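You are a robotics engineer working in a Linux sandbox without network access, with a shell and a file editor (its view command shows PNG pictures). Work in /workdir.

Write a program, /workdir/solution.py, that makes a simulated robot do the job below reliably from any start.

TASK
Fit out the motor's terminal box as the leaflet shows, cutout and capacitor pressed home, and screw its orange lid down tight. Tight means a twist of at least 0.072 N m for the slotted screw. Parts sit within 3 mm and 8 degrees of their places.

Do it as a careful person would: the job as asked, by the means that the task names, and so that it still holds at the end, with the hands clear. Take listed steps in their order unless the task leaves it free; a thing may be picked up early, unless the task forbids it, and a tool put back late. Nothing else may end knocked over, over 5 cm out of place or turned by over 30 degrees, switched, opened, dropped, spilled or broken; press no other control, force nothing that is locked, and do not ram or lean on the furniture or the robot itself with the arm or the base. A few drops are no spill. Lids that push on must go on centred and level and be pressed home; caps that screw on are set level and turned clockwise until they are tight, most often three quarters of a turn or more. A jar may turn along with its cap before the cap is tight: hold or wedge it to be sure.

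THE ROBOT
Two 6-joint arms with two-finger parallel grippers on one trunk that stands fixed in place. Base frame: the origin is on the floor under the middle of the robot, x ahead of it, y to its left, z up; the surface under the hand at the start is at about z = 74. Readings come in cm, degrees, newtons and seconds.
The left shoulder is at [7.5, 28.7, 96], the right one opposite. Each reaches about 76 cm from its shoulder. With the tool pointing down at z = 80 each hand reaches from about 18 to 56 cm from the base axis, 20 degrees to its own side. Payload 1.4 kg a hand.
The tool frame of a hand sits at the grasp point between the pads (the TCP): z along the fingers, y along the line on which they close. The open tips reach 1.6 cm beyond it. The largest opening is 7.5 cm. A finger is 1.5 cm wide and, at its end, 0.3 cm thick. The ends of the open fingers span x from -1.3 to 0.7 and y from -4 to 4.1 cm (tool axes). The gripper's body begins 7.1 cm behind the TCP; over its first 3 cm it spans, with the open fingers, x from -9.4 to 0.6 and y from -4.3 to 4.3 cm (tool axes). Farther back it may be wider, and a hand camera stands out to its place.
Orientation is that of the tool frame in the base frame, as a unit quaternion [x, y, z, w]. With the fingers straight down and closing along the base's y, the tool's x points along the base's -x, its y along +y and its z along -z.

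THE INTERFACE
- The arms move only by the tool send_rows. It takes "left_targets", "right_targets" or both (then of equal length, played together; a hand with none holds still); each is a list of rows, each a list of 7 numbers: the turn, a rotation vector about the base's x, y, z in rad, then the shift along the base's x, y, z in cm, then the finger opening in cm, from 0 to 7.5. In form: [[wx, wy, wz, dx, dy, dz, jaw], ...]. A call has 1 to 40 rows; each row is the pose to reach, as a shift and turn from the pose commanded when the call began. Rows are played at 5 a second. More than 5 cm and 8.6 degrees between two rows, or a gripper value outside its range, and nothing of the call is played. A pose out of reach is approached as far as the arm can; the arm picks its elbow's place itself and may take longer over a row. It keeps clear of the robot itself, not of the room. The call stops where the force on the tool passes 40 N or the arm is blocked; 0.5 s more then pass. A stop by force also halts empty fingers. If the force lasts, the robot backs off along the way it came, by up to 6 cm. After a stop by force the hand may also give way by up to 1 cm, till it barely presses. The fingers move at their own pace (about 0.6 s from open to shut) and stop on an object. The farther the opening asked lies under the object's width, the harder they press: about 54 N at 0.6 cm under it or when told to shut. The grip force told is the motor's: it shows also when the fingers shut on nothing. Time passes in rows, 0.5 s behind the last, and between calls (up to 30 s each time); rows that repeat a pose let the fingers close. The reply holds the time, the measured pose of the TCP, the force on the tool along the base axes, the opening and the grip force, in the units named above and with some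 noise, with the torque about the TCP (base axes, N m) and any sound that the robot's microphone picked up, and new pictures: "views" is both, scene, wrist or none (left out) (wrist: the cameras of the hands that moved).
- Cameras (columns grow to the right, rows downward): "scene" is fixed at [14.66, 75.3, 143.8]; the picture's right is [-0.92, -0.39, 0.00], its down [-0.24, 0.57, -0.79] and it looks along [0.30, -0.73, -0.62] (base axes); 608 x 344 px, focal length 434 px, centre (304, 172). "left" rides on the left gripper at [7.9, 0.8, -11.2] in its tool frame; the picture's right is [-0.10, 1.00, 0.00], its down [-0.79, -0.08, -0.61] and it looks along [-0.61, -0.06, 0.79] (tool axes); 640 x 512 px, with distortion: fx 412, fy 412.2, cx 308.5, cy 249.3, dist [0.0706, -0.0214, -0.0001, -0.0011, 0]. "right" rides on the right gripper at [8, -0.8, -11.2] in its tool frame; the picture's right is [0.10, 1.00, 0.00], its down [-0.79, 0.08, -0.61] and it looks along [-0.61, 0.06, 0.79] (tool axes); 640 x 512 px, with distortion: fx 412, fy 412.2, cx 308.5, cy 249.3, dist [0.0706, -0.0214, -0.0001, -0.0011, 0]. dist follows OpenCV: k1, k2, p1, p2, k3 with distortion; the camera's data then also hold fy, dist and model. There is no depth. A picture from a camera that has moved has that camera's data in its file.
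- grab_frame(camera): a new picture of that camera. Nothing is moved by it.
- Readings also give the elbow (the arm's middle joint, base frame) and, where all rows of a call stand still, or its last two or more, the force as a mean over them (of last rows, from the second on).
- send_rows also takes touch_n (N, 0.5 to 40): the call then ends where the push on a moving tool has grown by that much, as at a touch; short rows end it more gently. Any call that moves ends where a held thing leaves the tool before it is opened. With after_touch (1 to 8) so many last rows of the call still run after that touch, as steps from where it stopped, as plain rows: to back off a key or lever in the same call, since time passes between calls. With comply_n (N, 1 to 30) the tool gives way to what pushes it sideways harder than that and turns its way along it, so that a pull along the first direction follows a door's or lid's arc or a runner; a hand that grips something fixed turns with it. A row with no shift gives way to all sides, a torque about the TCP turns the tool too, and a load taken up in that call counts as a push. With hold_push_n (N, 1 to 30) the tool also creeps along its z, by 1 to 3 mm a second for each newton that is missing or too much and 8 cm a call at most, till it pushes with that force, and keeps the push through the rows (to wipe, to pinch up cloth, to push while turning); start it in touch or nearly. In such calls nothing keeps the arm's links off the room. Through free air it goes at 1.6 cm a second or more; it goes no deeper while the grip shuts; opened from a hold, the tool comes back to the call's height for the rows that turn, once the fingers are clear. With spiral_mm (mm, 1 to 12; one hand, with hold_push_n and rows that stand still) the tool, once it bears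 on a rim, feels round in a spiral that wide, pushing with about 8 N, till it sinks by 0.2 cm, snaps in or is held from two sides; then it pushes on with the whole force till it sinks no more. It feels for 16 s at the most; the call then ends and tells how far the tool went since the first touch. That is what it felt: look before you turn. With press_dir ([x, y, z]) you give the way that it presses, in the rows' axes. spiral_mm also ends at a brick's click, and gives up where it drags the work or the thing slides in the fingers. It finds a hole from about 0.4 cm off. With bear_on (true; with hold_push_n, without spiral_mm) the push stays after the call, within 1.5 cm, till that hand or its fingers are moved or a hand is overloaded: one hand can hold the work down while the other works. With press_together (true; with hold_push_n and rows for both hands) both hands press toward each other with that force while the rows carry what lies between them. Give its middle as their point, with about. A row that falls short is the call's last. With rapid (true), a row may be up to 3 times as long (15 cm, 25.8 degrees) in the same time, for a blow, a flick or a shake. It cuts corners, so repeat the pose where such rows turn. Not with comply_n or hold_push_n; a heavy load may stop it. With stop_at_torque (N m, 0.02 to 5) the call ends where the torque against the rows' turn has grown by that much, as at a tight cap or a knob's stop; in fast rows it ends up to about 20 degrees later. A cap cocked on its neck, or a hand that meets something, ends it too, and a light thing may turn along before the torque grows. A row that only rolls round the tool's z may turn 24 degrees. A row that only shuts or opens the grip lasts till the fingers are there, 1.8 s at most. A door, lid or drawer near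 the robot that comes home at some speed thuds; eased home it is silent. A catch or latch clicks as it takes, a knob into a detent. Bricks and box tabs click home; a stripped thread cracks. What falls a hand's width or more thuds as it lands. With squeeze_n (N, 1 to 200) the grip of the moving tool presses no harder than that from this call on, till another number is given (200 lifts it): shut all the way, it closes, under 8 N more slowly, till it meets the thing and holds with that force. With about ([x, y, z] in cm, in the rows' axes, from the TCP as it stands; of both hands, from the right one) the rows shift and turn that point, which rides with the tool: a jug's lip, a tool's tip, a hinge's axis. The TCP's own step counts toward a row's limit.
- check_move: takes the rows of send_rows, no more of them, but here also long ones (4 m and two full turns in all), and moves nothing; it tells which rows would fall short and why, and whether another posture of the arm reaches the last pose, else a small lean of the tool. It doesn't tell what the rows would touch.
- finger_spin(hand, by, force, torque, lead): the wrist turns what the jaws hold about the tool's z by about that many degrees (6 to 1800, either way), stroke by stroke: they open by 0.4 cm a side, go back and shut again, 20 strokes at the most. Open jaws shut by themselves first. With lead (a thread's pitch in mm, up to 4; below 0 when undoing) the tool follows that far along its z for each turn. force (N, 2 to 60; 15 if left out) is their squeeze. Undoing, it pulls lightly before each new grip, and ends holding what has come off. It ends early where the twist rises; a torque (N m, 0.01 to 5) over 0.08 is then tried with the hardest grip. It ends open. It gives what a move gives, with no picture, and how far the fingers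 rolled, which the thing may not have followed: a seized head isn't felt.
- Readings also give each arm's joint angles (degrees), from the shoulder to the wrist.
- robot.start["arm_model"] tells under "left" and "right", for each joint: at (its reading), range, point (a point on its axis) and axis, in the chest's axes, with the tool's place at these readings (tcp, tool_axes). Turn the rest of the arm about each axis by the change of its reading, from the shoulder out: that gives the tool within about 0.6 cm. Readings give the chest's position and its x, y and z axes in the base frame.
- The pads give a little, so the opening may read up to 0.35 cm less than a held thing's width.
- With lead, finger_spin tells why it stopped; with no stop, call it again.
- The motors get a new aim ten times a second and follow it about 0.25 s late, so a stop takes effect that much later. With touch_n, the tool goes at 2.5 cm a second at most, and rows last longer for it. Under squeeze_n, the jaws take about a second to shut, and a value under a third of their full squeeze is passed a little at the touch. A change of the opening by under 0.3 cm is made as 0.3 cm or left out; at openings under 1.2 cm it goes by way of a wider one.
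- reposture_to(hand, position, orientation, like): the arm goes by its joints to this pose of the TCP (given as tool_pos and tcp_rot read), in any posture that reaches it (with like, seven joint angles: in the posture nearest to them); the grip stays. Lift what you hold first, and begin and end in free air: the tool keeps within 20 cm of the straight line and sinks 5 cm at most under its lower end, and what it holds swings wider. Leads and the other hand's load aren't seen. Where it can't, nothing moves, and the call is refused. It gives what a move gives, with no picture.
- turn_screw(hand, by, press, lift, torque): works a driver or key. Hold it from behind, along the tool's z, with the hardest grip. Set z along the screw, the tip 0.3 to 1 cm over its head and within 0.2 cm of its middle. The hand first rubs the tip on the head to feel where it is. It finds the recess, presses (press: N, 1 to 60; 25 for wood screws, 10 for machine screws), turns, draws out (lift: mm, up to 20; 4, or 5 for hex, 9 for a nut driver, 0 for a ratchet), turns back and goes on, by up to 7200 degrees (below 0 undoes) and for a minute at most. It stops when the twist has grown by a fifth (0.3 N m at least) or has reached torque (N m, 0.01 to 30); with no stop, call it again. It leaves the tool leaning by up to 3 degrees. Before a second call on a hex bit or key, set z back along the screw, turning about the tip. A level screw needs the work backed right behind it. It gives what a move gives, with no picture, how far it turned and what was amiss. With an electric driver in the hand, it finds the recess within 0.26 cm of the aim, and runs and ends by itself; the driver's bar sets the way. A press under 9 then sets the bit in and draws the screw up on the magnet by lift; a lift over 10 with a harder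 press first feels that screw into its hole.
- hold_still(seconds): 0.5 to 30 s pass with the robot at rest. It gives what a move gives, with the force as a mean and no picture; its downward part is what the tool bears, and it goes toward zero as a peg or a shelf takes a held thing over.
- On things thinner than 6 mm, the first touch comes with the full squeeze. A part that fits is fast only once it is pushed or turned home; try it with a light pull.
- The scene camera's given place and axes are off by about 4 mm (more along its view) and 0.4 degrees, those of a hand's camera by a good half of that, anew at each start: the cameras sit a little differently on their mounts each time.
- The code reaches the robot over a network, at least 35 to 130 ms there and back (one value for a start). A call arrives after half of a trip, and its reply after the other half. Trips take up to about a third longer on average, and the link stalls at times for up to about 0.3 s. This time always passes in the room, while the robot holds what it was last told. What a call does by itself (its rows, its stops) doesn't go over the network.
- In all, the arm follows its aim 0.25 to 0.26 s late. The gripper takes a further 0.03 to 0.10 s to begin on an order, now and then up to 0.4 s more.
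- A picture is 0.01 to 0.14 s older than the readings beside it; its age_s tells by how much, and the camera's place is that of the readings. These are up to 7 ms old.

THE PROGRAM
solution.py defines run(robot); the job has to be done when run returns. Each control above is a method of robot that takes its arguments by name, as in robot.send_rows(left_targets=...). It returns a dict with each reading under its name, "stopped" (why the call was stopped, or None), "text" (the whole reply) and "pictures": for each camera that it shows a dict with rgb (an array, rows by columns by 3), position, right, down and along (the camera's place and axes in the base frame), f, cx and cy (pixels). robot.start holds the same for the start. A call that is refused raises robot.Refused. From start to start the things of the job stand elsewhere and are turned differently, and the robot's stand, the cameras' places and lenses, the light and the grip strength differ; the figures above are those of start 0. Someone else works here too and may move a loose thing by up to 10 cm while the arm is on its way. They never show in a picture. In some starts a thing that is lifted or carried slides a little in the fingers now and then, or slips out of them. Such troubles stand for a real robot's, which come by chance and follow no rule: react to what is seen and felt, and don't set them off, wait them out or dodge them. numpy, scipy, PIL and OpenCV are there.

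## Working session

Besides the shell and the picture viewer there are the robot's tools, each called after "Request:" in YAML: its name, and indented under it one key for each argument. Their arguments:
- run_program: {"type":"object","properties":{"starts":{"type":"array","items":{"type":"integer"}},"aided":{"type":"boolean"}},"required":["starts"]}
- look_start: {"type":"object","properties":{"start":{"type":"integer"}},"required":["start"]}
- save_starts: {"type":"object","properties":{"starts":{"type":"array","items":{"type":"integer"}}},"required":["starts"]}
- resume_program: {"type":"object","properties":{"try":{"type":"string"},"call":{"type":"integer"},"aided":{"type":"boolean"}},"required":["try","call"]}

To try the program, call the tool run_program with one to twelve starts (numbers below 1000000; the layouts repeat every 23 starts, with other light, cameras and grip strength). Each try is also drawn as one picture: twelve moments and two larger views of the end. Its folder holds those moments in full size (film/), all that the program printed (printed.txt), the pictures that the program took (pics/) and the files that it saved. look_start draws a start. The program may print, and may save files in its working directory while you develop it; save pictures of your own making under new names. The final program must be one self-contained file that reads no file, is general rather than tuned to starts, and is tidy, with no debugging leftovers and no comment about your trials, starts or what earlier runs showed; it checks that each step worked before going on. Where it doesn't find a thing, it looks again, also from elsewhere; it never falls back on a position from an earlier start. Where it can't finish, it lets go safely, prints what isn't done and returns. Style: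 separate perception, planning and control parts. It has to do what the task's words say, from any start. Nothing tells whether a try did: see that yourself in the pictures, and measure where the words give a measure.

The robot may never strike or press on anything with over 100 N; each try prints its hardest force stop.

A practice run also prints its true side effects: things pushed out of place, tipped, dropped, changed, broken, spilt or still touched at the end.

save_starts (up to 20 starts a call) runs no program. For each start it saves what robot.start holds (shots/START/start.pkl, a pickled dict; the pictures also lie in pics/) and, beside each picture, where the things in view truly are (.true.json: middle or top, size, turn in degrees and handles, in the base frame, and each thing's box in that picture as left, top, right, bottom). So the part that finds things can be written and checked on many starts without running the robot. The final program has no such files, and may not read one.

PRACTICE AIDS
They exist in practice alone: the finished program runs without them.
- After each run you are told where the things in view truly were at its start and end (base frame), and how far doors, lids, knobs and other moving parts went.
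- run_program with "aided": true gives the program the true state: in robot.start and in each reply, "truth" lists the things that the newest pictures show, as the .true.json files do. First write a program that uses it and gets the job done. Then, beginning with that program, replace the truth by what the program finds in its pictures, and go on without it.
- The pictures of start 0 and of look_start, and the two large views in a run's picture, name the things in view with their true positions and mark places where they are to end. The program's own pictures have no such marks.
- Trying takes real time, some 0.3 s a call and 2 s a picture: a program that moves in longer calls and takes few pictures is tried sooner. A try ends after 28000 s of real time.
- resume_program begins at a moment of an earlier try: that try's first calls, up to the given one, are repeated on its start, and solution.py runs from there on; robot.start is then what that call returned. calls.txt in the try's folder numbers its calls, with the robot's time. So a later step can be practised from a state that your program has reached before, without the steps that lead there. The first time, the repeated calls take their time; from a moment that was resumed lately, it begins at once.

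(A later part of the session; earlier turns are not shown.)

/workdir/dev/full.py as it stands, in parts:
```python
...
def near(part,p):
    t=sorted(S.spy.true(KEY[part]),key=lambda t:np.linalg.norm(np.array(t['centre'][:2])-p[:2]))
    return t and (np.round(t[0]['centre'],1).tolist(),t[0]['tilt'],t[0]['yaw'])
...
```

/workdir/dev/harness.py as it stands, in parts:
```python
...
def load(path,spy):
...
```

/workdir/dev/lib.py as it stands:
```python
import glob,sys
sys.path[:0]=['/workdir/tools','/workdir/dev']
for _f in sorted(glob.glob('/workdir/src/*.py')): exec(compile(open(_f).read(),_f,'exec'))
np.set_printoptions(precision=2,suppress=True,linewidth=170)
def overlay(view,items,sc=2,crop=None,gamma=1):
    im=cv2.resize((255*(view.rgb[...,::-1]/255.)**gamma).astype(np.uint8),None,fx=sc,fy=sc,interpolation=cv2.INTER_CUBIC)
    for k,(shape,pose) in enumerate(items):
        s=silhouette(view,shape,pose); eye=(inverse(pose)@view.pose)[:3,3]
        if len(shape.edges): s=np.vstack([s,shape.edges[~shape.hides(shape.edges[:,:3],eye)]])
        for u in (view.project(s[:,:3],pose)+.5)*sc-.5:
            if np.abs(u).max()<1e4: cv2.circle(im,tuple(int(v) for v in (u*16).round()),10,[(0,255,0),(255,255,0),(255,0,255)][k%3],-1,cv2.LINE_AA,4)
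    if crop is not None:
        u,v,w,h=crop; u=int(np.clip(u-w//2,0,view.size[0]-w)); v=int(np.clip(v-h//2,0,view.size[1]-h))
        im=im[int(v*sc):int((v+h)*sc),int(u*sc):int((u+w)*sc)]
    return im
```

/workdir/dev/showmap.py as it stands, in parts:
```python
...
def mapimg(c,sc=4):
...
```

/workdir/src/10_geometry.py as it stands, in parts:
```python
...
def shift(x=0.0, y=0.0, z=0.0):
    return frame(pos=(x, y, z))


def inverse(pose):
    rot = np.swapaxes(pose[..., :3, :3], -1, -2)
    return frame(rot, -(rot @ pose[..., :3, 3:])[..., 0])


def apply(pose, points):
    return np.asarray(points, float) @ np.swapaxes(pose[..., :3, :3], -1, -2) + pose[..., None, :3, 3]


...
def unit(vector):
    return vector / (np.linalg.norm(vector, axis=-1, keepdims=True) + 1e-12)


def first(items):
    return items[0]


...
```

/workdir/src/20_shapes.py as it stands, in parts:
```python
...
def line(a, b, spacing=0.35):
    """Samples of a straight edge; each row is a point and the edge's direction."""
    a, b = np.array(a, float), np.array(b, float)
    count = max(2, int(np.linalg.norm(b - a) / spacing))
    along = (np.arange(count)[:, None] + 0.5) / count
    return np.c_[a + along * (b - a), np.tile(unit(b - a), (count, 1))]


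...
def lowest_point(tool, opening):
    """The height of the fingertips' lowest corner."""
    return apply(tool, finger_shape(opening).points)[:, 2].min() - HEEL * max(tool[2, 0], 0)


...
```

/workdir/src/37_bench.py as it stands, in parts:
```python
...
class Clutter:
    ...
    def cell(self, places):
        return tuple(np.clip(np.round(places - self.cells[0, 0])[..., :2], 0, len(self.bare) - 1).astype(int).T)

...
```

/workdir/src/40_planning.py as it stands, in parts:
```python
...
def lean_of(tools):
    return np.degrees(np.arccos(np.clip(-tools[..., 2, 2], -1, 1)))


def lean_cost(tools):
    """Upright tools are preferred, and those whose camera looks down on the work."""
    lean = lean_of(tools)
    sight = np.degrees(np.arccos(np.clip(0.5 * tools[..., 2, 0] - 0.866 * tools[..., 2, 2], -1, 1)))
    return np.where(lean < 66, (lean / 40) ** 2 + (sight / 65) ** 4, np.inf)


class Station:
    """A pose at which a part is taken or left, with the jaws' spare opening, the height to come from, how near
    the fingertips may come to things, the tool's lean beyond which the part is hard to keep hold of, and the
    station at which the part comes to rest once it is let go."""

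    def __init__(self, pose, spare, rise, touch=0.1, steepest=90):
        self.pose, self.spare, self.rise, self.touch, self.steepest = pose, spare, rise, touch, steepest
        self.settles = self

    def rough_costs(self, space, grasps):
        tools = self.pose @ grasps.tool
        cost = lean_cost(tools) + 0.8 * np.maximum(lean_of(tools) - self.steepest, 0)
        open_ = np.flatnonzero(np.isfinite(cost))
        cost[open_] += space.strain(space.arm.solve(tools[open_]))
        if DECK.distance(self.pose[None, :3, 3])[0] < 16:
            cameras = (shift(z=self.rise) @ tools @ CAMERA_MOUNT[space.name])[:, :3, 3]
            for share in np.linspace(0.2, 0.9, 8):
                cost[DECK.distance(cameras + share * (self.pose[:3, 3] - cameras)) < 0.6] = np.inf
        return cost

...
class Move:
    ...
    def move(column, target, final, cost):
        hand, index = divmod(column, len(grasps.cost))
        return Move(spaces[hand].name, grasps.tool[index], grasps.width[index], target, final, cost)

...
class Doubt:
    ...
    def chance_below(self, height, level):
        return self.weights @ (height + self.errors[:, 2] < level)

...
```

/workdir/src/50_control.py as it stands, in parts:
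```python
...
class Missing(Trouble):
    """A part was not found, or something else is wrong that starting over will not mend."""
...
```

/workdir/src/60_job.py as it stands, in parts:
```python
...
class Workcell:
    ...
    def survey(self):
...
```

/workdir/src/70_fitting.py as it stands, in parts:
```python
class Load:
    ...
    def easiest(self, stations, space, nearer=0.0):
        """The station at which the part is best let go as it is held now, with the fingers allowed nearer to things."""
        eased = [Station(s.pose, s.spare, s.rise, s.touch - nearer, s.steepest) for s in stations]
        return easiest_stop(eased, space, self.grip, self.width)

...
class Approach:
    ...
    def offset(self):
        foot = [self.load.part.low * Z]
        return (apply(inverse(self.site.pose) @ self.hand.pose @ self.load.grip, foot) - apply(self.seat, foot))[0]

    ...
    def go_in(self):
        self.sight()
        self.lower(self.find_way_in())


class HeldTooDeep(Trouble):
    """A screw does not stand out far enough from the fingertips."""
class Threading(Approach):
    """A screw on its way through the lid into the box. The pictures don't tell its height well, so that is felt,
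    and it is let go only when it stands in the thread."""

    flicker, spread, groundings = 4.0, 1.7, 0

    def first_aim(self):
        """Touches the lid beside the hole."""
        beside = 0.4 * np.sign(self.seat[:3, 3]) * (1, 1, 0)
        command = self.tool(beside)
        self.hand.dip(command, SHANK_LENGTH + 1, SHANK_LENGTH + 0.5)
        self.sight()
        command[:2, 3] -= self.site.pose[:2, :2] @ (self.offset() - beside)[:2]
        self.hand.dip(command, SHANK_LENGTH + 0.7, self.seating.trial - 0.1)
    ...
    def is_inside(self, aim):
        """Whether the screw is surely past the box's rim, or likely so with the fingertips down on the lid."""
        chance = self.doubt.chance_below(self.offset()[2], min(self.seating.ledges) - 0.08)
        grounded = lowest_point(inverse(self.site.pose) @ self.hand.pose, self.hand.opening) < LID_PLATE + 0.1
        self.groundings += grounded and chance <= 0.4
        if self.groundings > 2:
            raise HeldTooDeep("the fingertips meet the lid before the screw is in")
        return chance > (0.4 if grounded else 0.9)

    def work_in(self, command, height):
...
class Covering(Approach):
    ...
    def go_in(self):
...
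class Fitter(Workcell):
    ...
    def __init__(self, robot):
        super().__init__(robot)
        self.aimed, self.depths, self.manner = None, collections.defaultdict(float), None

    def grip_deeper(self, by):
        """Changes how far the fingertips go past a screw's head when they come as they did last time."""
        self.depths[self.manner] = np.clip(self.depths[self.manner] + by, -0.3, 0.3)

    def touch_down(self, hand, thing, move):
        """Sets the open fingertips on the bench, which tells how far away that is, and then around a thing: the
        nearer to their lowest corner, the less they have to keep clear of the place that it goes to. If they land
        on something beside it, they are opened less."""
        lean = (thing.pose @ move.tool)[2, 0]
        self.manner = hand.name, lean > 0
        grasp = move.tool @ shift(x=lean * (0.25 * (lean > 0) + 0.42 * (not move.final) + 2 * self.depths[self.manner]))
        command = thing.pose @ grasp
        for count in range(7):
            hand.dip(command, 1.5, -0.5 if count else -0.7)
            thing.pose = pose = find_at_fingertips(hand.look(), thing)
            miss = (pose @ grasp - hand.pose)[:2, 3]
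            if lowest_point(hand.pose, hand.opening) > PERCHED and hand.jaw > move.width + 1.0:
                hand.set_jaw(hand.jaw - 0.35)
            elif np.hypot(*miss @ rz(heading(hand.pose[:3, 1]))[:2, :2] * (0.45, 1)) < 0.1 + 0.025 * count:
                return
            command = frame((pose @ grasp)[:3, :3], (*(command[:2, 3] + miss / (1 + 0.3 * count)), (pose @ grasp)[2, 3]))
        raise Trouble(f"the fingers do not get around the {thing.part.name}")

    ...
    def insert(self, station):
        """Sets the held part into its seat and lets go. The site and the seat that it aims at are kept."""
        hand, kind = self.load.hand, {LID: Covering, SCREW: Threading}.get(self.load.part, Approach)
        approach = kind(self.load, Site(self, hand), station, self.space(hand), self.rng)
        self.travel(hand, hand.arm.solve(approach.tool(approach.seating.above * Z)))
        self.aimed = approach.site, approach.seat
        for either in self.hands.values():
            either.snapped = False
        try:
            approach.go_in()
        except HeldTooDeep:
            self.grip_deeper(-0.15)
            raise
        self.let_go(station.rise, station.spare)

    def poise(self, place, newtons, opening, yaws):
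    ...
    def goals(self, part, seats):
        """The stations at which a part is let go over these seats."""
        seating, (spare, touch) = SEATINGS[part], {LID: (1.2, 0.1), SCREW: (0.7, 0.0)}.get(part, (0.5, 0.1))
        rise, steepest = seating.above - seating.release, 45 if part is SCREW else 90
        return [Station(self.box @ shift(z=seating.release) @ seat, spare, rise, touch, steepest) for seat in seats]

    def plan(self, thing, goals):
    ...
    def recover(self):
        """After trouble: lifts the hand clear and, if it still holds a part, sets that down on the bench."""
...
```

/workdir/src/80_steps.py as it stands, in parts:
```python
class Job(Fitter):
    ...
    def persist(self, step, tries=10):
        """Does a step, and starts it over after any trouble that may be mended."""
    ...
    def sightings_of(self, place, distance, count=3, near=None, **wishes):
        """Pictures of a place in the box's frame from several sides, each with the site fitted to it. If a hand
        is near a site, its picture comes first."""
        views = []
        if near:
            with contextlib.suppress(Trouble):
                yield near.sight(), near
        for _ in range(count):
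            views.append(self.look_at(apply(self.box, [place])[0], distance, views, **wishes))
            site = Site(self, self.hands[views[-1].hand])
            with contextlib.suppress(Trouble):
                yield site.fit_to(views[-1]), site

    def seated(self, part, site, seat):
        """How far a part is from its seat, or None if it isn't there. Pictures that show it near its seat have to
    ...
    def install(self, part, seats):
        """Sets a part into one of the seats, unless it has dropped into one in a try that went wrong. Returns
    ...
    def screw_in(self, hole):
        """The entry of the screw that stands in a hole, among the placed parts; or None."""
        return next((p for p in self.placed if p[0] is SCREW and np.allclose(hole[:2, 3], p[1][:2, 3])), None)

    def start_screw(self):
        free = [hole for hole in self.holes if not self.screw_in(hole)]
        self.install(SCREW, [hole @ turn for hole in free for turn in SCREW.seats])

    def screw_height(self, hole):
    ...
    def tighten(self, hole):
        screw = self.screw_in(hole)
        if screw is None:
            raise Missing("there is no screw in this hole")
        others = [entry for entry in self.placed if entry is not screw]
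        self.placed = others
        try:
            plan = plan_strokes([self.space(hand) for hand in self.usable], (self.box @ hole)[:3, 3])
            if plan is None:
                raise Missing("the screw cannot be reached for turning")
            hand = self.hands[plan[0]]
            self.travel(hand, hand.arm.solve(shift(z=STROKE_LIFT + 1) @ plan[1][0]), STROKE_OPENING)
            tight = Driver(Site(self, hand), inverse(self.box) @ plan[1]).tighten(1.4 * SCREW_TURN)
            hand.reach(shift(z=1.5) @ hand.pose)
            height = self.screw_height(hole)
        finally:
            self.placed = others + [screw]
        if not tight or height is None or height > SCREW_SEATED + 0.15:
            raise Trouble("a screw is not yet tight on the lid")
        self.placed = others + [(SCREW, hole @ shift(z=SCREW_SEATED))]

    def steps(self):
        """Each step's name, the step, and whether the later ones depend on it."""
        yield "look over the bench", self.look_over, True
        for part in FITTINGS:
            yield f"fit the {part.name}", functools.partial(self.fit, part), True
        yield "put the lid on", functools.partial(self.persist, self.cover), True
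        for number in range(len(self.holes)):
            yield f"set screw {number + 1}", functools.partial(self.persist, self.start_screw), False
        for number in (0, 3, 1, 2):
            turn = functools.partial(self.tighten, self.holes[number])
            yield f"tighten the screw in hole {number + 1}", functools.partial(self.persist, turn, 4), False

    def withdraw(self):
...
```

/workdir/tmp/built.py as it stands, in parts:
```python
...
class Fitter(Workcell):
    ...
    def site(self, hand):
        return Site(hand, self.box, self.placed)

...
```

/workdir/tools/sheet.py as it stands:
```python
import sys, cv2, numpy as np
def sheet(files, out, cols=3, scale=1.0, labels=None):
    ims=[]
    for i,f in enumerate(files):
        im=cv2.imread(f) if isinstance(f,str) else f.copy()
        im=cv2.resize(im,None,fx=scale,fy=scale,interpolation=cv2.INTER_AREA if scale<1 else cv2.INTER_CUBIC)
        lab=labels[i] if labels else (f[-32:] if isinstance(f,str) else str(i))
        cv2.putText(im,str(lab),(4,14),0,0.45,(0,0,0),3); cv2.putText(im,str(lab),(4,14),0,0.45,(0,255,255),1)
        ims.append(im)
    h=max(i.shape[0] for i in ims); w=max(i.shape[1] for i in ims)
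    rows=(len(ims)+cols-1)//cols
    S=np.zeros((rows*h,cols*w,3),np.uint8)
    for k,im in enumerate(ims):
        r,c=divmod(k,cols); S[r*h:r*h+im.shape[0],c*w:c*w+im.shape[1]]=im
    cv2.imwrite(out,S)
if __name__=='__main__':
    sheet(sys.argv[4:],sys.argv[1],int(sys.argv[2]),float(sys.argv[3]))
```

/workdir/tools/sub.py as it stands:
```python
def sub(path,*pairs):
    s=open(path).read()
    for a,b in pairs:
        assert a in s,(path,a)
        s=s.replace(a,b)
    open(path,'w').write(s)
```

```bash
cd /workdir && cat > tmp/e1.py <<'EOF'
import sys; sys.path.insert(0,'tools')
from sub import sub
sub('src/40_planning.py',
('''    the fingertips may come to things, the tool's lean beyond which the part is hard to keep hold of, and the
    station at which the part comes to rest once it is let go."""

    def __init__(self, pose, spare, rise, touch=0.1, steepest=90):
        self.pose, self.spare, self.rise, self.touch, self.steepest = pose, spare, rise, touch, steepest
''','''    the fingertips may come to things, and the station at which the part comes to rest once it is let go. At a
    delicate one, the tool should not lean far, and its camera should look down on the part."""

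    def __init__(self, pose, spare, rise, touch=0.1, delicate=False):
        self.pose, self.spare, self.rise, self.touch, self.delicate = pose, spare, rise, touch, delicate
'''),
('''        cost = lean_cost(tools) + 0.8 * np.maximum(lean_of(tools) - self.steepest, 0)
''','''        cost = lean_cost(tools) + self.delicate * (0.8 * np.maximum(lean_of(tools) - 44, 0) + 2.5 * (tools[:, 2, 0] < 0))
'''))
sub('src/70_fitting.py',
('s.touch - nearer, s.steepest)','s.touch - nearer, s.delicate)'),
('''        rise, steepest = seating.above - seating.release, 45 if part is SCREW else 90
        return [Station(self.box @ shift(z=seating.release) @ seat, spare, rise, touch, steepest) for seat in seats]
''','''        rise = seating.above - seating.release
        return [Station(self.box @ shift(z=seating.release) @ seat, spare, rise, touch, part is SCREW) for seat in seats]
'''),
('''    flicker, spread, groundings = 4.0, 1.7, 0
''','''    flicker, spread, groundings, highest = 4.0, 1.7, 0, SCREW_STANDS + 0.14
'''),
('''        """Whether the screw is surely past the box's rim, or likely so with the fingertips down on the lid."""
        chance = self.doubt.chance_below(self.offset()[2], min(self.seating.ledges) - 0.08)
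        grounded = lowest_point(inverse(self.site.pose) @ self.hand.pose, self.hand.opening) < LID_PLATE + 0.1
        self.groundings += grounded and chance <= 0.4
        if self.groundings > 2:
            raise HeldTooDeep("the fingertips meet the lid before the screw is in")
        return chance > (0.4 if grounded else 0.9)
''','''        """Whether the screw is surely past the box's rim, or likely so with the fingertips down on the lid. It
        has to reach the thread, too: a screw that is let go above that may jump out."""
        levels = min(self.seating.ledges) - 0.08, self.highest
        past, down = (self.doubt.chance_below(self.offset()[2], level) for level in levels)
        grounded = lowest_point(inverse(self.site.pose) @ self.hand.pose, self.hand.opening) < LID_PLATE + 0.1
        inside = past > (0.4 if grounded else 0.9)
        self.groundings += grounded and not inside
        if self.groundings > 2 or inside and down < 0.4:
            raise HeldTooDeep("the fingertips meet the lid before the screw is in")
        return inside
'''),
('''        grasp = move.tool @ shift(x=lean * (0.25 * (lean > 0) + 0.42 * (not move.final) + 2 * self.depths[self.manner]))
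''','''        depth = (0.1 if lean > 0 else -0.08) + 0.27 * (not move.final) + self.depths[self.manner]
        grasp = move.tool @ shift(x=2 * lean * depth)
'''),
('''        try:
            approach.go_in()
        except HeldTooDeep:
            self.grip_deeper(-0.15)
            raise
''','''        try:
            approach.go_in()
        except HeldTooDeep:
            self.grip_deeper(-0.12)
            raise
'''))
EOF
python tmp/e1.py; grep -n "def head_height" -B2 -A8 src/37_bench.py | head -5; python - <<'EOF'
import pickle, numpy as np
R=pickle.load(open('/workdir/tmp/rel.pkl','rb'))
print(sorted(r[7] for r in R if r[8]==0.4))
print(sorted(r[7] for r in R if r[8]==0.5))
print(sorted((r[7],bool(r[-1])) for r in R if r[8]==0.6))
EOF
grep -h -B12 "TROUBLE the fingers did not close on the screw" runs/07[4-7]*/log.txt | grep -E "PLAN screw|TROUBLE the fingers" | grep -B1 TROUBLE | grep PLAN | sed -E 's/.*(left|right) (final|stop).*lean (-?[0-9]+).*/\2 \3/' | sort | uniq -c; grep -h "PLAN screw" runs/07[4-7]*/log.txt | sed -E 's/.*(left|right) (final|stop).*lean (-?[0-9]+).*/\2 \3/' | sort | uniq -c | sort -rn | head -8
```

```text
406-
407-
408:def head_height(view, hole, screens):
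409-    """How high a screw's head stands over its hole; None if the picture shows none."""
410-    prior = belief(0.3, (0.05, 0.05, 0.2))
[0.47, 0.49, 0.51, 0.52, 0.52, 0.52, 0.52, 0.53, 0.53, 0.53, 0.53, 0.53, 0.54, 0.54, 0.54, 0.54, 0.54, 0.54, 0.55, 0.55, 0.55, 0.55, 0.55, 0.56, 0.56, 0.56, 0.56, 0.56, 0.56, 0.56, 0.56, 0.56, 0.57, 0.57, 0.57, 0.57, 0.57, 0.58, 0.58, 0.58, 0.58, 0.59, 0.59, 0.59, 0.59, 0.59, 0.59, 0.59, 0.59, 0.6, 0.6, 0.6, 0.61, 0.61, 0.61, 0.61, 0.61, 0.62, 0.62, 0.62, 0.62, 0.62, 0.62, 0.63, 0.63, 0.64, 0.73, 0.82, 1.19]
[0.41, 0.47, 0.55, 0.56, 0.58, 0.62, 0.63, 0.63, 0.64, 0.65, 0.66, 0.66, 0.66, 0.66, 0.69, 0.7, 0.7, 0.7, 0.71, 0.71, 0.72, 0.72, 0.74, 0.82]
[(0.59, False), (0.66, False), (0.73, False), (0.74, False), (0.74, True), (0.74, True), (0.74, True), (0.76, False), (0.78, False), (0.8, False), (0.8, False), (0.82, False), (0.91, False)]
      7 final -39
      1 final -44
     11 final 39
      1 stop -35
      1 stop -40
      1 stop 21
      1 stop 34
      1 stop 4
     94 final -39
     35 final 39
     26 stop 0
     16 stop 4
      9 stop 5
      9 final -34
      7 stop 25
      7 stop 15
```

```bash
cd /workdir && cat > tmp/e2.py <<'EOF'
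import sys; sys.path.insert(0,'tools')
from sub import sub
sub('src/70_fitting.py',
('''        depth = (0.1 if lean > 0 else -0.08) + 0.27 * (not move.final) + self.depths[self.manner]
''','''        depth = 0.17 * (lean > 0) + (-0.05 if move.final else 0.19) + self.depths[self.manner]
'''),
('''    flicker, spread, groundings, highest = 4.0, 1.7, 0, SCREW_STANDS + 0.14
''','''    flicker, spread, groundings, leeway = 4.0, 1.7, 0, 0.0
'''),
('''0.08, self.highest
''','''0.08, SCREW_STANDS + 0.14 + self.leeway
'''),
('''        self.aimed, self.depths, self.manner = None, collections.defaultdict(float), None
''','''        self.aimed, self.depths, self.manner, self.balks = None, collections.defaultdict(float), None, 0
'''),
('''        try:
            approach.go_in()
        except HeldTooDeep:
            self.grip_deeper(-0.12)
            raise
''','''        try:
            approach.leeway = 0.05 * self.balks
            approach.go_in()
        except HeldTooDeep:
            self.grip_deeper(-0.12)
            self.balks += 1
            raise
        self.balks = 0
'''))
sub('src/80_steps.py',
('''        """Pictures of a place in the box's frame from several sides, each with the site fitted to it. If a hand
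        is near a site, its picture comes first."""
        views = []
        if near:
''','''        """Pictures of a place in the box's frame from several sides, each with the site fitted to it. If a hand
        is near a site and looks down on the place, its picture comes first."""
        views = []
        if near and unit((near.hand.pose @ near.hand.mount)[:3, 3] - apply(self.box, [place])[0])[2] > 0.6:
'''),
('''    def start_screw(self):
        free = [hole for hole in self.holes if not self.screw_in(hole)]
        self.install(SCREW, [hole @ turn for hole in free for turn in SCREW.seats])
''','''    def start_screw(self, holes):
        """Stands a screw in whichever of these holes is free and easiest."""
        seats = [hole @ turn for hole in holes if not self.screw_in(hole) for turn in SCREW.seats]
        self.persist(functools.partial(self.install, SCREW, seats), 12)
'''),
('''        screw = self.screw_in(hole)
        if screw is None:
            raise Missing("there is no screw in this hole")
        others = [entry for entry in self.placed if entry is not screw]
        self.placed = others
        try:
''','''        screw = self.screw_in(hole)
        others = self.placed = [entry for entry in self.placed if entry is not screw]
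        try:
'''),
('''    def steps(self):
''','''    def screw_down(self, hole):
        """Tightens the screw in a hole. If that fails and it turns out not to be there, it is set anew."""
        for last in (False, False, True):
            if not self.screw_in(hole):
                self.start_screw([hole])
            try:
                return self.persist(functools.partial(self.tighten, hole), 2)
            except Trouble as trouble:
                if last or isinstance(trouble, Missing):
                    raise
            self.recover()
            screw = self.screw_in(hole)
            self.placed = [entry for entry in self.placed if entry is not screw]
            if self.seated(SCREW, None, screw[1]) is None:
                self.lost.append((self.box @ hole)[:3, 3])
            else:
                self.placed.append(screw)

    def steps(self):
'''),
('''functools.partial(self.persist, self.start_screw), False
        for number in (0, 3, 1, 2):
            turn = functools.partial(self.tighten, self.holes[number])
            yield f"tighten the screw in hole {number + 1}", functools.partial(self.persist, turn, 4), False
''','''functools.partial(self.start_screw, self.holes), False
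        for number in (0, 3, 1, 2):
            yield f"tighten the screw in hole {number + 1}", functools.partial(self.screw_down, self.holes[number]), False
'''))
EOF
python tmp/e2.py; cat runs/077_start149/log.txt | grep -n "PLAN\|TROUBLE\|LOST\|=====\|stock\|reach" | cut -c1-260 | sed -n '/set screw 1/,$p'
```

```text
96:[300 t=532] ===== set screw 1
97:[303 t=538] PLAN screw [ 33.97 -10.6 ] rest 0 score 0.76 right final lean -39 cost 9.3  true ([34.7, -10.8, 74.3], 80, 75.0)
112:[335 t=599] ===== set screw 2
113:[341 t=612] PLAN RAKE screw [ 17.37 -36.49] right cost 13.6 slack 0.0 lean -40 stroke [ -1.88 -10.64   0.  ] tip [ 17.24 -35.65  75.17] true ([17.1, -36.5, 74.3], 80, 92.0)
115:[358 t=672] LOST screw [ 15.61 -46.44] ([17.3, -37.8, 74.3], 80, 133.0)
116:[362 t=684] PLAN screw [ 53.94 -32.73] rest 0 score 0.75 right stop [41.78 -6.76] lean 7 cost 9.9 ASKEW tilt -6 yaw 21 o 2.5 true ([53.6, -32.8, 74.3], 80, 127.0)
117:[364 t=716] PLAN screw [ 53.94 -32.73] rest 0 score 0.75 right stop [41.78 -6.76] lean 4 cost 10.7 ASKEW tilt -0 yaw 43 o 3.5 true ([53.6, -32.8, 74.3], 80, 127.0)
118:[366 t=750] PLAN screw [ 53.94 -32.73] rest 0 score 0.75 right stop [41.78 -6.76] lean 0 cost 7.4 ASKEW tilt 1 yaw 37 o 2.5 true ([53.6, -32.8, 74.3], 80, 127.0)
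125:[390 t=811] PLAN screw [42.07 -6.99] rest 0 score 1.00 right stop [ 27.78 -58.76] lean 4 cost 13.3  true ([41.5, -6.7, 74.3], 80, 101.0)
132:[415 t=863] PLAN screw [ 27.96 -58.67] rest 0 score 1.00 right final lean -39 cost 9.3  true ([27.6, -58.6, 74.3], 80, -175.0)
147:[448 t=926] ===== set screw 3
148:[452 t=934] PLAN screw [ 48.41 -41.12] rest 0 score 0.73 right stop [41.78 -6.76] lean 28 cost 5.3 ASKEW tilt 12 yaw -22 o 2.5 true ([48.3, -41.5, 74.4], 79, -111.0)
154:[477 t=1001] PLAN screw [41.28 -6.61] rest 0 score 1.00 right stop [ 27.78 -58.76] lean 4 cost 13.3  true ([41.4, -6.5, 74.3], 80, -149.0)
161:[502 t=1053] PLAN screw [ 27.87 -58.41] rest 0 score 1.00 right final lean -39 cost 9.3  true ([27.5, -58.4, 74.3], 80, -32.0)
175:[532 t=1102] ===== set screw 4
176:[536 t=1110] stock [('screw', [18.0, -38.0])]
177:[538 t=1112] PLAN RAKE screw [ 17.72 -38.11] right cost 14.1 slack 0.0 lean -52 stroke [-5.12 -8.87  0.  ] tip [ 17.83 -37.32  75.09] true ([17.3, -37.8, 74.3], 80, 133.0)
179:  [546 t=1144.4] right hand out of reach, approached as far as the arm can: row 1 (row 1: the arm would meet the robot's body; short by 0.4 cm and 0.0 degrees)
180:[547 t=1145] TROUBLE a pose was out of the right arm's reach
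181:Trying again: a pose was out of the right arm's reach.
182:[554 t=1157] PLAN RAKE screw [ 17.73 -37.98] right cost 15.8 slack 0.0 lean -31 stroke [1.1  6.25 0.  ] tip [ 17.28 -39.91  75.  ] true ([17.3, -37.8, 74.3], 80, 133.0)
184:[572 t=1219] LOST screw [ 18.71 -32.41] ([17.2, -37.3, 74.3], 80, 109.0)
185:[574 t=1223] stock [('screw', [17.0, -38.0])]
186:[576 t=1226] PLAN screw [ 17.54 -37.61] rest 0 score 0.76 right stop [41.78 -6.76] lean 28 cost 6.3 ASKEW tilt 25 yaw 6 o 2.5 true ([17.2, -37.3, 74.3], 80, 109.0)
193:  [598 t=1286.7] right hand out of reach, approached as far as the arm can: row 3 (row 3: the arm would meet the robot's body; short by 0.6 cm and 0.0 degrees)
194:[599 t=1288] TROUBLE a pose was out of the right arm's reach
195:Trying again: a pose was out of the right arm's reach.
196:  [600 t=1288.3] right hand out of reach, approached as far as the arm can: row 1 (row 1: the arm would meet the robot's body; short by 0.8 cm and 0.0 degrees)
197:[600 t=1288] TROUBLE a pose was out of the right arm's reach
198:  [601 t=1289.7] right hand out of reach, approached as far as the arm can: row 1 (row 1: the arm would meet the robot's body; short by 0.4 cm and 0.0 degrees)
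199:[601 t=1290] TROUBLE a pose was out of the right arm's reach
200:[605 t=1296] PLAN RAKE screw [ 16.51 -36.15] right cost 11.4 slack 0.0 lean 48 stroke [-1.34 -7.58  0.  ] tip [ 17.18 -34.53  75.02] true ([16.3, -36.3, 74.3], 80, -40.0)
202:[624 t=1361] LOST screw [ 15.3  -43.04] ([14.7, -37.7, 74.3], 80, -71.0)
203:[626 t=1365] stock []
204:[628 t=1368] stock []
205:[631 t=1376] stock [('screw', [15.0, -38.0])]
206:[633 t=1380] PLAN none screw [ 14.47 -37.88]
207:[637 t=1424] PLAN none screw [ 14.47 -37.88]
208:[642 t=1462] PLAN none screw [ 14.47 -37.88]
209:[644 t=1492] PLAN none screw [ 14.47 -37.88]
210:[644 t=1492] TROUBLE the screw lies where it cannot be gripped
212:[648 t=1526] ===== tighten the screw in hole 1
220:[688 t=1639] ===== tighten the screw in hole 4
221:[688 t=1639] TROUBLE there is no screw in this hole
223:[691 t=1644] ===== tighten the screw in hole 2
231:[731 t=1740] ===== tighten the screw in hole 3
```

```bash
cd /workdir && ls runs/077_start149 | tr '\n' ' ' | head -c 1500; echo; sed -n 112,116p runs/077_start149/log.txt | cut -c1-250; sed -n 186,203p runs/077_start149/log.txt | cut -c1-200; cat dev/showmap.py; cat dev/pics.py; grep -n "PLATFORM" src/20_shapes.py src/10_geometry.py; grep -n "ARM_BASE" src/10_geometry.py
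```

```text
105_seated.jpg 113_pre.jpg 121_held.jpg 124_cutout.jpg 126_cutout.jpg 128_cutout.jpg 130_cutout.jpg 142_seated.jpg 165_pre.jpg 172_held.jpg 176_capac.jpg 178_capac.jpg 180_capac.jpg 182_capac.jpg 187_seated.jpg 213_pre.jpg 221_held.jpg 238_pre.jpg 245_held.jpg 248_grommet.jpg 250_grommet.jpg 252_grommet.jpg 254_grommet.jpg 263_seated.jpg 270_pre.jpg 277_held.jpg 283_lid.jpg 286_lid.jpg 300_side.jpg 307_pre.jpg 309_tips.jpg 311_tips.jpg 315_held.jpg 318_slotted.jpg 320_slotted.jpg 322_slotted.jpg 324_slotted.jpg 326_slotted.jpg 328_slotted.jpg 330_slotted.jpg 335_seated.jpg 344_pre.jpg 370_pre.jpg 372_tips.jpg 374_tips.jpg 378_held.jpg 394_pre.jpg 396_tips.jpg 398_tips.jpg 402_held.jpg 419_pre.jpg 421_tips.jpg 423_tips.jpg 427_held.jpg 431_slotted.jpg 433_slotted.jpg 435_slotted.jpg 437_slotted.jpg 439_slotted.jpg 441_slotted.jpg 443_slotted.jpg 448_seated.jpg 458_pre.jpg 460_tips.jpg 464_held.jpg 481_pre.jpg 483_tips.jpg 485_tips.jpg 489_held.jpg 506_pre.jpg 508_tips.jpg 512_held.jpg 515_slotted.jpg 517_slotted.jpg 519_slotted.jpg 521_slotted.jpg 523_slotted.jpg 525_slotted.jpg 527_slotted.jpg 532_seated.jpg 542_pre.jpg 547_trouble.jpg 558_pre.jpg 582_pre.jpg 584_tips.jpg 587_tips.jpg 590_tips.jpg 592_tips.jpg 594_tips.jpg 599_trouble.jpg 600_trouble.jpg 601_trouble.jpg 610_pre.jpg 644_trouble.jpg 688_head.jpg 688_trouble.jpg 731_head.jpg 76_pre.jpg 774_head.jpg 82_held.jpg 85_block.jpg 87_block.jpg 89_block.jpg 91_block.jpg 97_block.jpg calls.txt film film.png log.txt pics p
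[335 t=599] ===== set screw 2
[341 t=612] PLAN RAKE screw [ 17.37 -36.49] right cost 13.6 slack 0.0 lean -40 stroke [ -1.88 -10.64   0.  ] tip [ 17.24 -35.65  75.17] true ([17.1, -36.5, 74.3], 80, 92.0)
 again [-0.15 -0.13 -0.27 -0.04]
[358 t=672] LOST screw [ 15.61 -46.44] ([17.3, -37.8, 74.3], 80, 133.0)
[362 t=684] PLAN screw [ 53.94 -32.73] rest 0 score 0.75 right stop [41.78 -6.76] lean 7 cost 9.9 ASKEW tilt -6 yaw 21 o 2.5 true ([53.6, -32.8, 74.3], 80, 127.0)
[576 t=1226] PLAN screw [ 17.54 -37.61] rest 0 score 0.76 right stop [41.78 -6.76] lean 28 cost 6.3 ASKEW tilt 25 yaw 6 o 2.5 true ([17.2, -37.3, 74.3], 80, 109.0)
 again [-0.36  0.09  0.24  0.27]
  tips [-0.59 -0.57  2.68]
  tips [-0.54 -0.57  2.7 ]
  tips [-0.32 -0.67  1.4 ]
  tips [-0.48 -0.21  2.86]
  tips [-0.5  -0.29  2.71]
  [598 t=1286.7] right hand out of reach, approached as far as the arm can: row 3 (row 3: the arm would meet the robot's body; short by 0.6 cm and 0.0 degrees)
[599 t=1288] TROUBLE a pose was out of the right arm's reach
Trying again: a pose was out of the right arm's reach.
  [600 t=1288.3] right hand out of reach, approached as far as the arm can: row 1 (row 1: the arm would meet the robot's body; short by 0.8 cm and 0.0 degrees)
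[600 t=1288] TROUBLE a pose was out of the right arm's reach
  [601 t=1289.7] right hand out of reach, approached as far as the arm can: row 1 (row 1: the arm would meet the robot's body; short by 0.4 cm and 0.0 degrees)
[601 t=1290] TROUBLE a pose was out of the right arm's reach
[605 t=1296] PLAN RAKE screw [ 16.51 -36.15] right cost 11.4 slack 0.0 lean 48 stroke [-1.34 -7.58  0.  ] tip [ 17.18 -34.53  75.02] true ([16.3, -36.3, 74.3], 80, -40.0)
 again None
[624 t=1361] LOST screw [ 15.3  -43.04] ([14.7, -37.7, 74.3], 80, -71.0)
[626 t=1365] stock []
from harness import *
from sheet import sheet
def mapimg(c,sc=4):
    K=c.clutter; H=(K.field==0).sum(2); im=np.zeros(H.shape+(3,),np.uint8); im[K.top]=(90,110,130); im[K.bare>0]=(150,190,210)
    im[H>0]=cv2.applyColorMap((H*9).astype(np.uint8),cv2.COLORMAP_JET)[H>0]; im[K.known]=im[K.known]//2+60
    im=cv2.resize(im[::-1,::-1],None,fx=sc,fy=sc,interpolation=cv2.INTER_NEAREST); n=len(H)
    px=lambda p:(int((n-.5-(p[1]-K.cells[0,0,1]))*sc),int((n-.5-(p[0]-K.cells[0,0,0]))*sc))
    for t in getattr(c,'truth',[]):
        r=cv2.boxPoints(((0,0),tuple(t['size'][:2]),t['yaw']))+t['centre'][:2]; cv2.polylines(im,[np.array([px(p) for p in r])],True,(255,255,255) if any(k in t['name'] for k in('leaflet','driver','motor')) else (0,0,0),1)
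    for b in ARM_BASE.values(): cv2.circle(im,px(b),5,(0,255,0),-1)
    return im
if __name__=='__main__': sheet([mapimg(surveyed(s)) for s in eval(sys.argv[1])],'tmp/a.png',3)
import sys; sys.path.insert(0,'/workdir/dev'); sys.path.insert(0,'/workdir/tools')
from harness import *
from sheet import sheet
run=sys.argv[1]; calls=eval(sys.argv[2]); crop=eval(sys.argv[3]) if len(sys.argv)>3 else (200,200,440,400); sc=float(sys.argv[4]) if len(sys.argv)>4 else 1.6
F=pic_files(run); ims=[]
for n in calls:
    n=min(F,key=lambda k:abs(k-n)); im=cv2.imread(F[n])[crop[1]:crop[3],crop[0]:crop[2]]; im=cv2.resize(im,None,fx=sc,fy=sc,interpolation=cv2.INTER_CUBIC); cv2.putText(im,str(n),(5,20),0,.6,(0,255,0),2); ims.append(im)
sheet(ims,'/workdir/tmp/a.png',int(sys.argv[5]) if len(sys.argv)>5 else 3)
src/20_shapes.py:121:PLATFORM = Shape([cuboid(-8, 16.3, -42, 42, 79.0, 86.8)])
117:ARM_BASE = {"left": np.array([6.0, 30.0, 96.0]), "right": np.array([6.0, -30.0, 96.0])}
131:        self.name, self.base, self.offsets = name, ARM_BASE[name] + base_shift, offsets
```

```bash
cd /workdir/dev && python pics.py 077_start149 "[337,339,341,346,356,358]" "(0,0,640,512)" 0.6 3
```

```text
(no output)
```

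View /workdir/tmp/a.png

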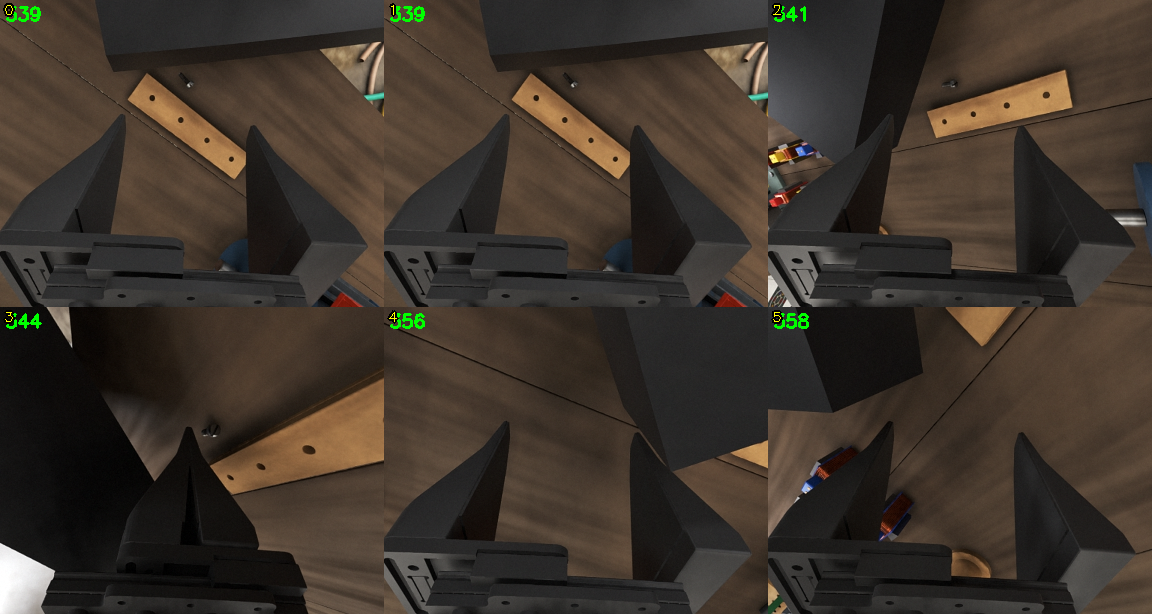

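```bash
cd /workdir/dev && cat > t30.py <<'EOF'
from harness import *
from showmap import mapimg
from sheet import sheet
c=load('/workdir/runs/077_start149/s6.ck',None)
s=load('/workdir/runs/077_start149/survey.ck',None)
seen={}
for t in s.truth: seen[t['name']+str(np.round(t['centre'][:2]))]=t
for t in seen.values():
    if np.linalg.norm(np.array(t['centre'][:2])-(17,-37))<30: print(t['name'],t['centre'],t['size'],t['yaw'])
c.truth=list(seen.values())
im=mapimg(c,12); n=125
K=c.clutter
px=lambda p:(int((n-.5-(p[1]-K.cells[0,0,1]))*12),int((n-.5-(p[0]-K.cells[0,0,0]))*12))
a,b=px((40,-15)),px((0,-65))
cv2.line(im,px((16.3,-42)),px((16.3,0)),(255,0,255),1); cv2.line(im,px((16.3,-42)),px((0,-42)),(255,0,255),1)
cv2.imwrite('/workdir/tmp/a.png',im[a[1]:b[1],a[0]:b[0]])
H=(K.field==0).sum(2)
i,j=K.cell(np.array([17,-36.5,0]))
print(H[i-2:i+12,j-8:j+9][::-1,::-1])
EOF
python t30.py
```

```text
terminal block [29.9, -23.6, 74.7] [3.8, 1.6, 1.5] -5.0
cable grommet [17.5, -27.0, 74.9] [1.4, 2.1, 1.9] -173.0
hooded box lid [32.4, -48.5, 75.7] [12.8, 10.4, 3.4] 57.0
cross screwdriver [15.7, -65.9, 84.8] [20.4, 3.4, 3.1] -152.0
blue wound pole [8.6, -58.1, 76.8] [3.2, 3.2, 5.7] -45.0
blue wound pole [3.6, -53.1, 76.8] [3.2, 3.2, 5.7] -45.0
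yellow wound pole [3.6, -63.0, 76.8] [3.2, 3.2, 5.7] -45.0
yellow wound pole [-1.3, -58.1, 76.8] [3.2, 3.2, 5.7] -45.0
open pump motor [42.1, -29.3, 81.3] [21.8, 13.0, 14.6] -135.0
slotted screw [17.1, -36.5, 74.3] [0.9, 0.9, 1.8] 92.0
[[ 0  0  0  2  2  2  0  0  0  0  0  0  0  0  0  0  0]
 [ 0  0  2  2  3  2  2  0  0  0  0  0  0  0  0  0  0]
 [ 0  0  2  3  4  3  2  2  0  0  0  0  0  0  0  0  0]
 [ 0  0  0  2  5  4  3  2  2  0  0  0  0  0  0  0  0]
 [ 0  0  0  0  2  5  4  3  2  2  0  0  0  0  0  0  0]
 [ 0  0  0  0  0  2  5  4  3  2  2  0  0  0  0  0  0]
 [ 0  0  0  0  0  0  2  5  4  3  2  2  0  0  0  0  0]
 [ 0  0  0  0  0  0  0  2  5  4  3  2  2  0  0  0  0]
 [ 0  0  0  0  0  0  0  0  0  5  4  3  2  2  0  0  0]
 [ 0  0  0  0  0  0  0  0  0  0  0  3  2  2  2  0  0]
 [ 0  0  0  0  0  0  0  0  0  0  0  0  0  0  2  2  0]
 [ 0  0  0  0  0  0  0  0  0  0  0  0  0  0  0  0  0]
 [ 0  0  0  0  0  0  0  0  0  0  0  0  0  0  0  0  0]
 [ 0  0  0  0  0  0  0  0  0  0  0  0  0  0  0 11  6]]
```

View /workdir/tmp/a.png

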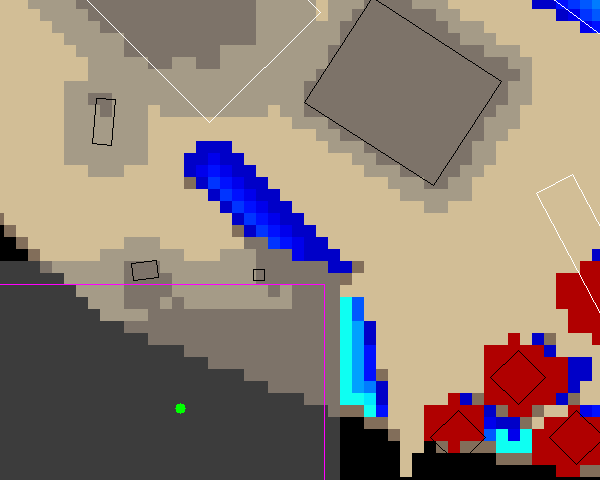

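```bash
cd /workdir/dev && cat spyshow.py; python spyshow.py 077_start149 343 353 right; python spyshow.py 077_start149 557 567 right;  python spyshow.py 077_start149 609 620 right; python pics.py 077_start149 "[344,542,558,582,584,610]" "(100,100,540,420)" 0.9 3
```

```text
import sys; sys.path.insert(0,'/workdir/dev')
from harness import *
L=spylog(sys.argv[1]); a,b=map(int,sys.argv[2:4]); h=sys.argv[4]
for n,k,kw,r,_ in L:
    if a<=n<=b and k!='grab_frame':
        rows=kw.get(h+'_targets'); 
        print(n,k[:6],r['time'],len(rows) if rows else '',r[h+'_tool_pos'],np.round(r[h+'_joint angles']).astype(int)[[0,1,3,4,5,6]],r[h+'_force'],r[h+'_opening'],note(r)[:90])
343 send_r 647.4 16 [17.76, -35.42, 77.6] [-15  27 136  53 112 100] [-2.2, 0.3, 1.9] 0.0 
345 send_r 648.5 1 [17.85, -35.71, 77.22] [-16  28 136  52 112 100] [-0.8, 0.7, 0.9] 0.0 
346 send_r 649.3 1 [17.96, -35.89, 77.09] [-16  29 136  52 112 100] [0.0, 0.1, -0.1] 0.0 
347 send_r 650.3 2 [17.85, -35.83, 75.97] [-16  31 136  50 112 100] [0.5, 0.6, 1.3] 0.0 
348 send_r 654.9 20 [16.44, -44.26, 76.02] [-36  32 132  45 123  81] [0.2, 0.9, 0.8] 0.0 
349 send_r 656.5 5 [16.09, -46.36, 75.99] [-40  33 130  43 125  76] [-0.7, 0.5, -0.4] 0.0 
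350 send_r 657.5 2 [16.07, -46.3, 77.51] [-40  30 130  47 125  77] [1.1, 0.1, -1.3] 0.0 
351 send_r 658.5 2 [16.07, -46.29, 77.51] [-40  30 130  47 125  77] [0.9, 0.4, -0.1] 0.0 
352 send_r 660.7 6 [19.12, -45.39, 81.22] [-34  27 122  60 122  82] [-0.1, -0.3, -1.0] 0.0 
353 send_r 662.1 1 [19.19, -45.48, 81.3] [-35  27 122  60 122  82] [0.1, 0.0, -0.2] 7.49 
557 send_r 1185.7 6 [17.77, -39.92, 77.6] [-31  26 134  46 112  65] [0.1, 0.0, 0.2] 0.0 
559 send_r 1186.7 1 [17.49, -40.46, 76.91] [-32  28 134  44 112  64] [0.5, 0.4, 0.3] 0.0 
560 send_r 1187.7 2 [17.55, -40.43, 76.65] [-32  29 133  44 112  63] [2.4, 0.0, 9.1] 0.0 
561 send_r 1191.3 15 [18.6, -34.2, 75.62] [-17  30 137  43 105  77] [0.7, -1.4, -0.4] 0.0 
562 send_r 1192.3 2 [18.48, -34.21, 77.16] [-18  26 137  47 105  77] [0.1, 0.6, 0.0] 0.0 
563 send_r 1193.3 2 [18.48, -34.2, 77.15] [-18  26 137  47 105  77] [0.0, 0.3, -0.5] 0.0 
564 send_r 1196.0 6 [21.02, -33.97, 81.3] [-15  22 129  60 104  79] [0.4, -1.1, -0.7] 0.0 
565 send_r 1197.4 1 [21.1, -33.92, 81.41] [-15  22 129  60 104  79] [0.1, -1.0, -0.1] 7.49 
566 send_r 1201.6 18 [21.83, -34.37, 84.49] [-19  23 122  63  89  10] [-0.2, 1.3, 0.3] 7.49 
609 send_r 1333.5 1 [16.97, -35.39, 77.43] [-32  42 125  59  72 -63] [0.0, 0.2, 0.9] 0.0 
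611 send_r 1334.7 1 [16.85, -35.33, 76.95] [-32  43 125  58  72 -63] [-0.7, 0.2, 1.3] 0.0 
612 send_r 1335.7 1 [16.99, -35.41, 76.74] [-32  44 124  58  72 -63] [-0.3, 1.5, 1.2] 0.0 
613 send_r 1336.7 2 [16.95, -35.38, 75.52] [-32  46 124  56  72 -63] [-1.0, 0.9, 0.6] 0.0 
614 send_r 1340.9 18 [15.3, -41.84, 76.56] [-46  51 113  67  81 -72] [-0.2, 2.6, 1.5] 0.0 
615 send_r 1341.9 2 [15.71, -42.71, 77.19] [-46  48 113  68  82 -72] [-0.3, 0.8, -0.6] 0.0 
616 send_r 1342.9 2 [15.71, -42.7, 77.19] [-46  48 113  68  82 -72] [0.4, 0.3, -0.5] 0.0 
617 send_r 1345.0 5 [17.3, -45.25, 79.63] [-47  48 105  76  83 -73] [0.5, 0.6, -0.4] 0.0 
618 send_r 1346.2 1 [17.46, -45.49, 79.54] [-47  48 104  76  83 -73] [0.8, -0.3, -0.5] 7.49 
619 send_r 1350.8 20 [16.96, -45.64, 79.44] [-54  38 114  58  91  -2] [-0.1, 0.0, -0.2] 7.49 
620 send_r 1351.6 1 [16.96, -45.64, 79.44] [-54  38 114  58  91  -2] [0.7, -0.5, -0.7] 7.49 
```

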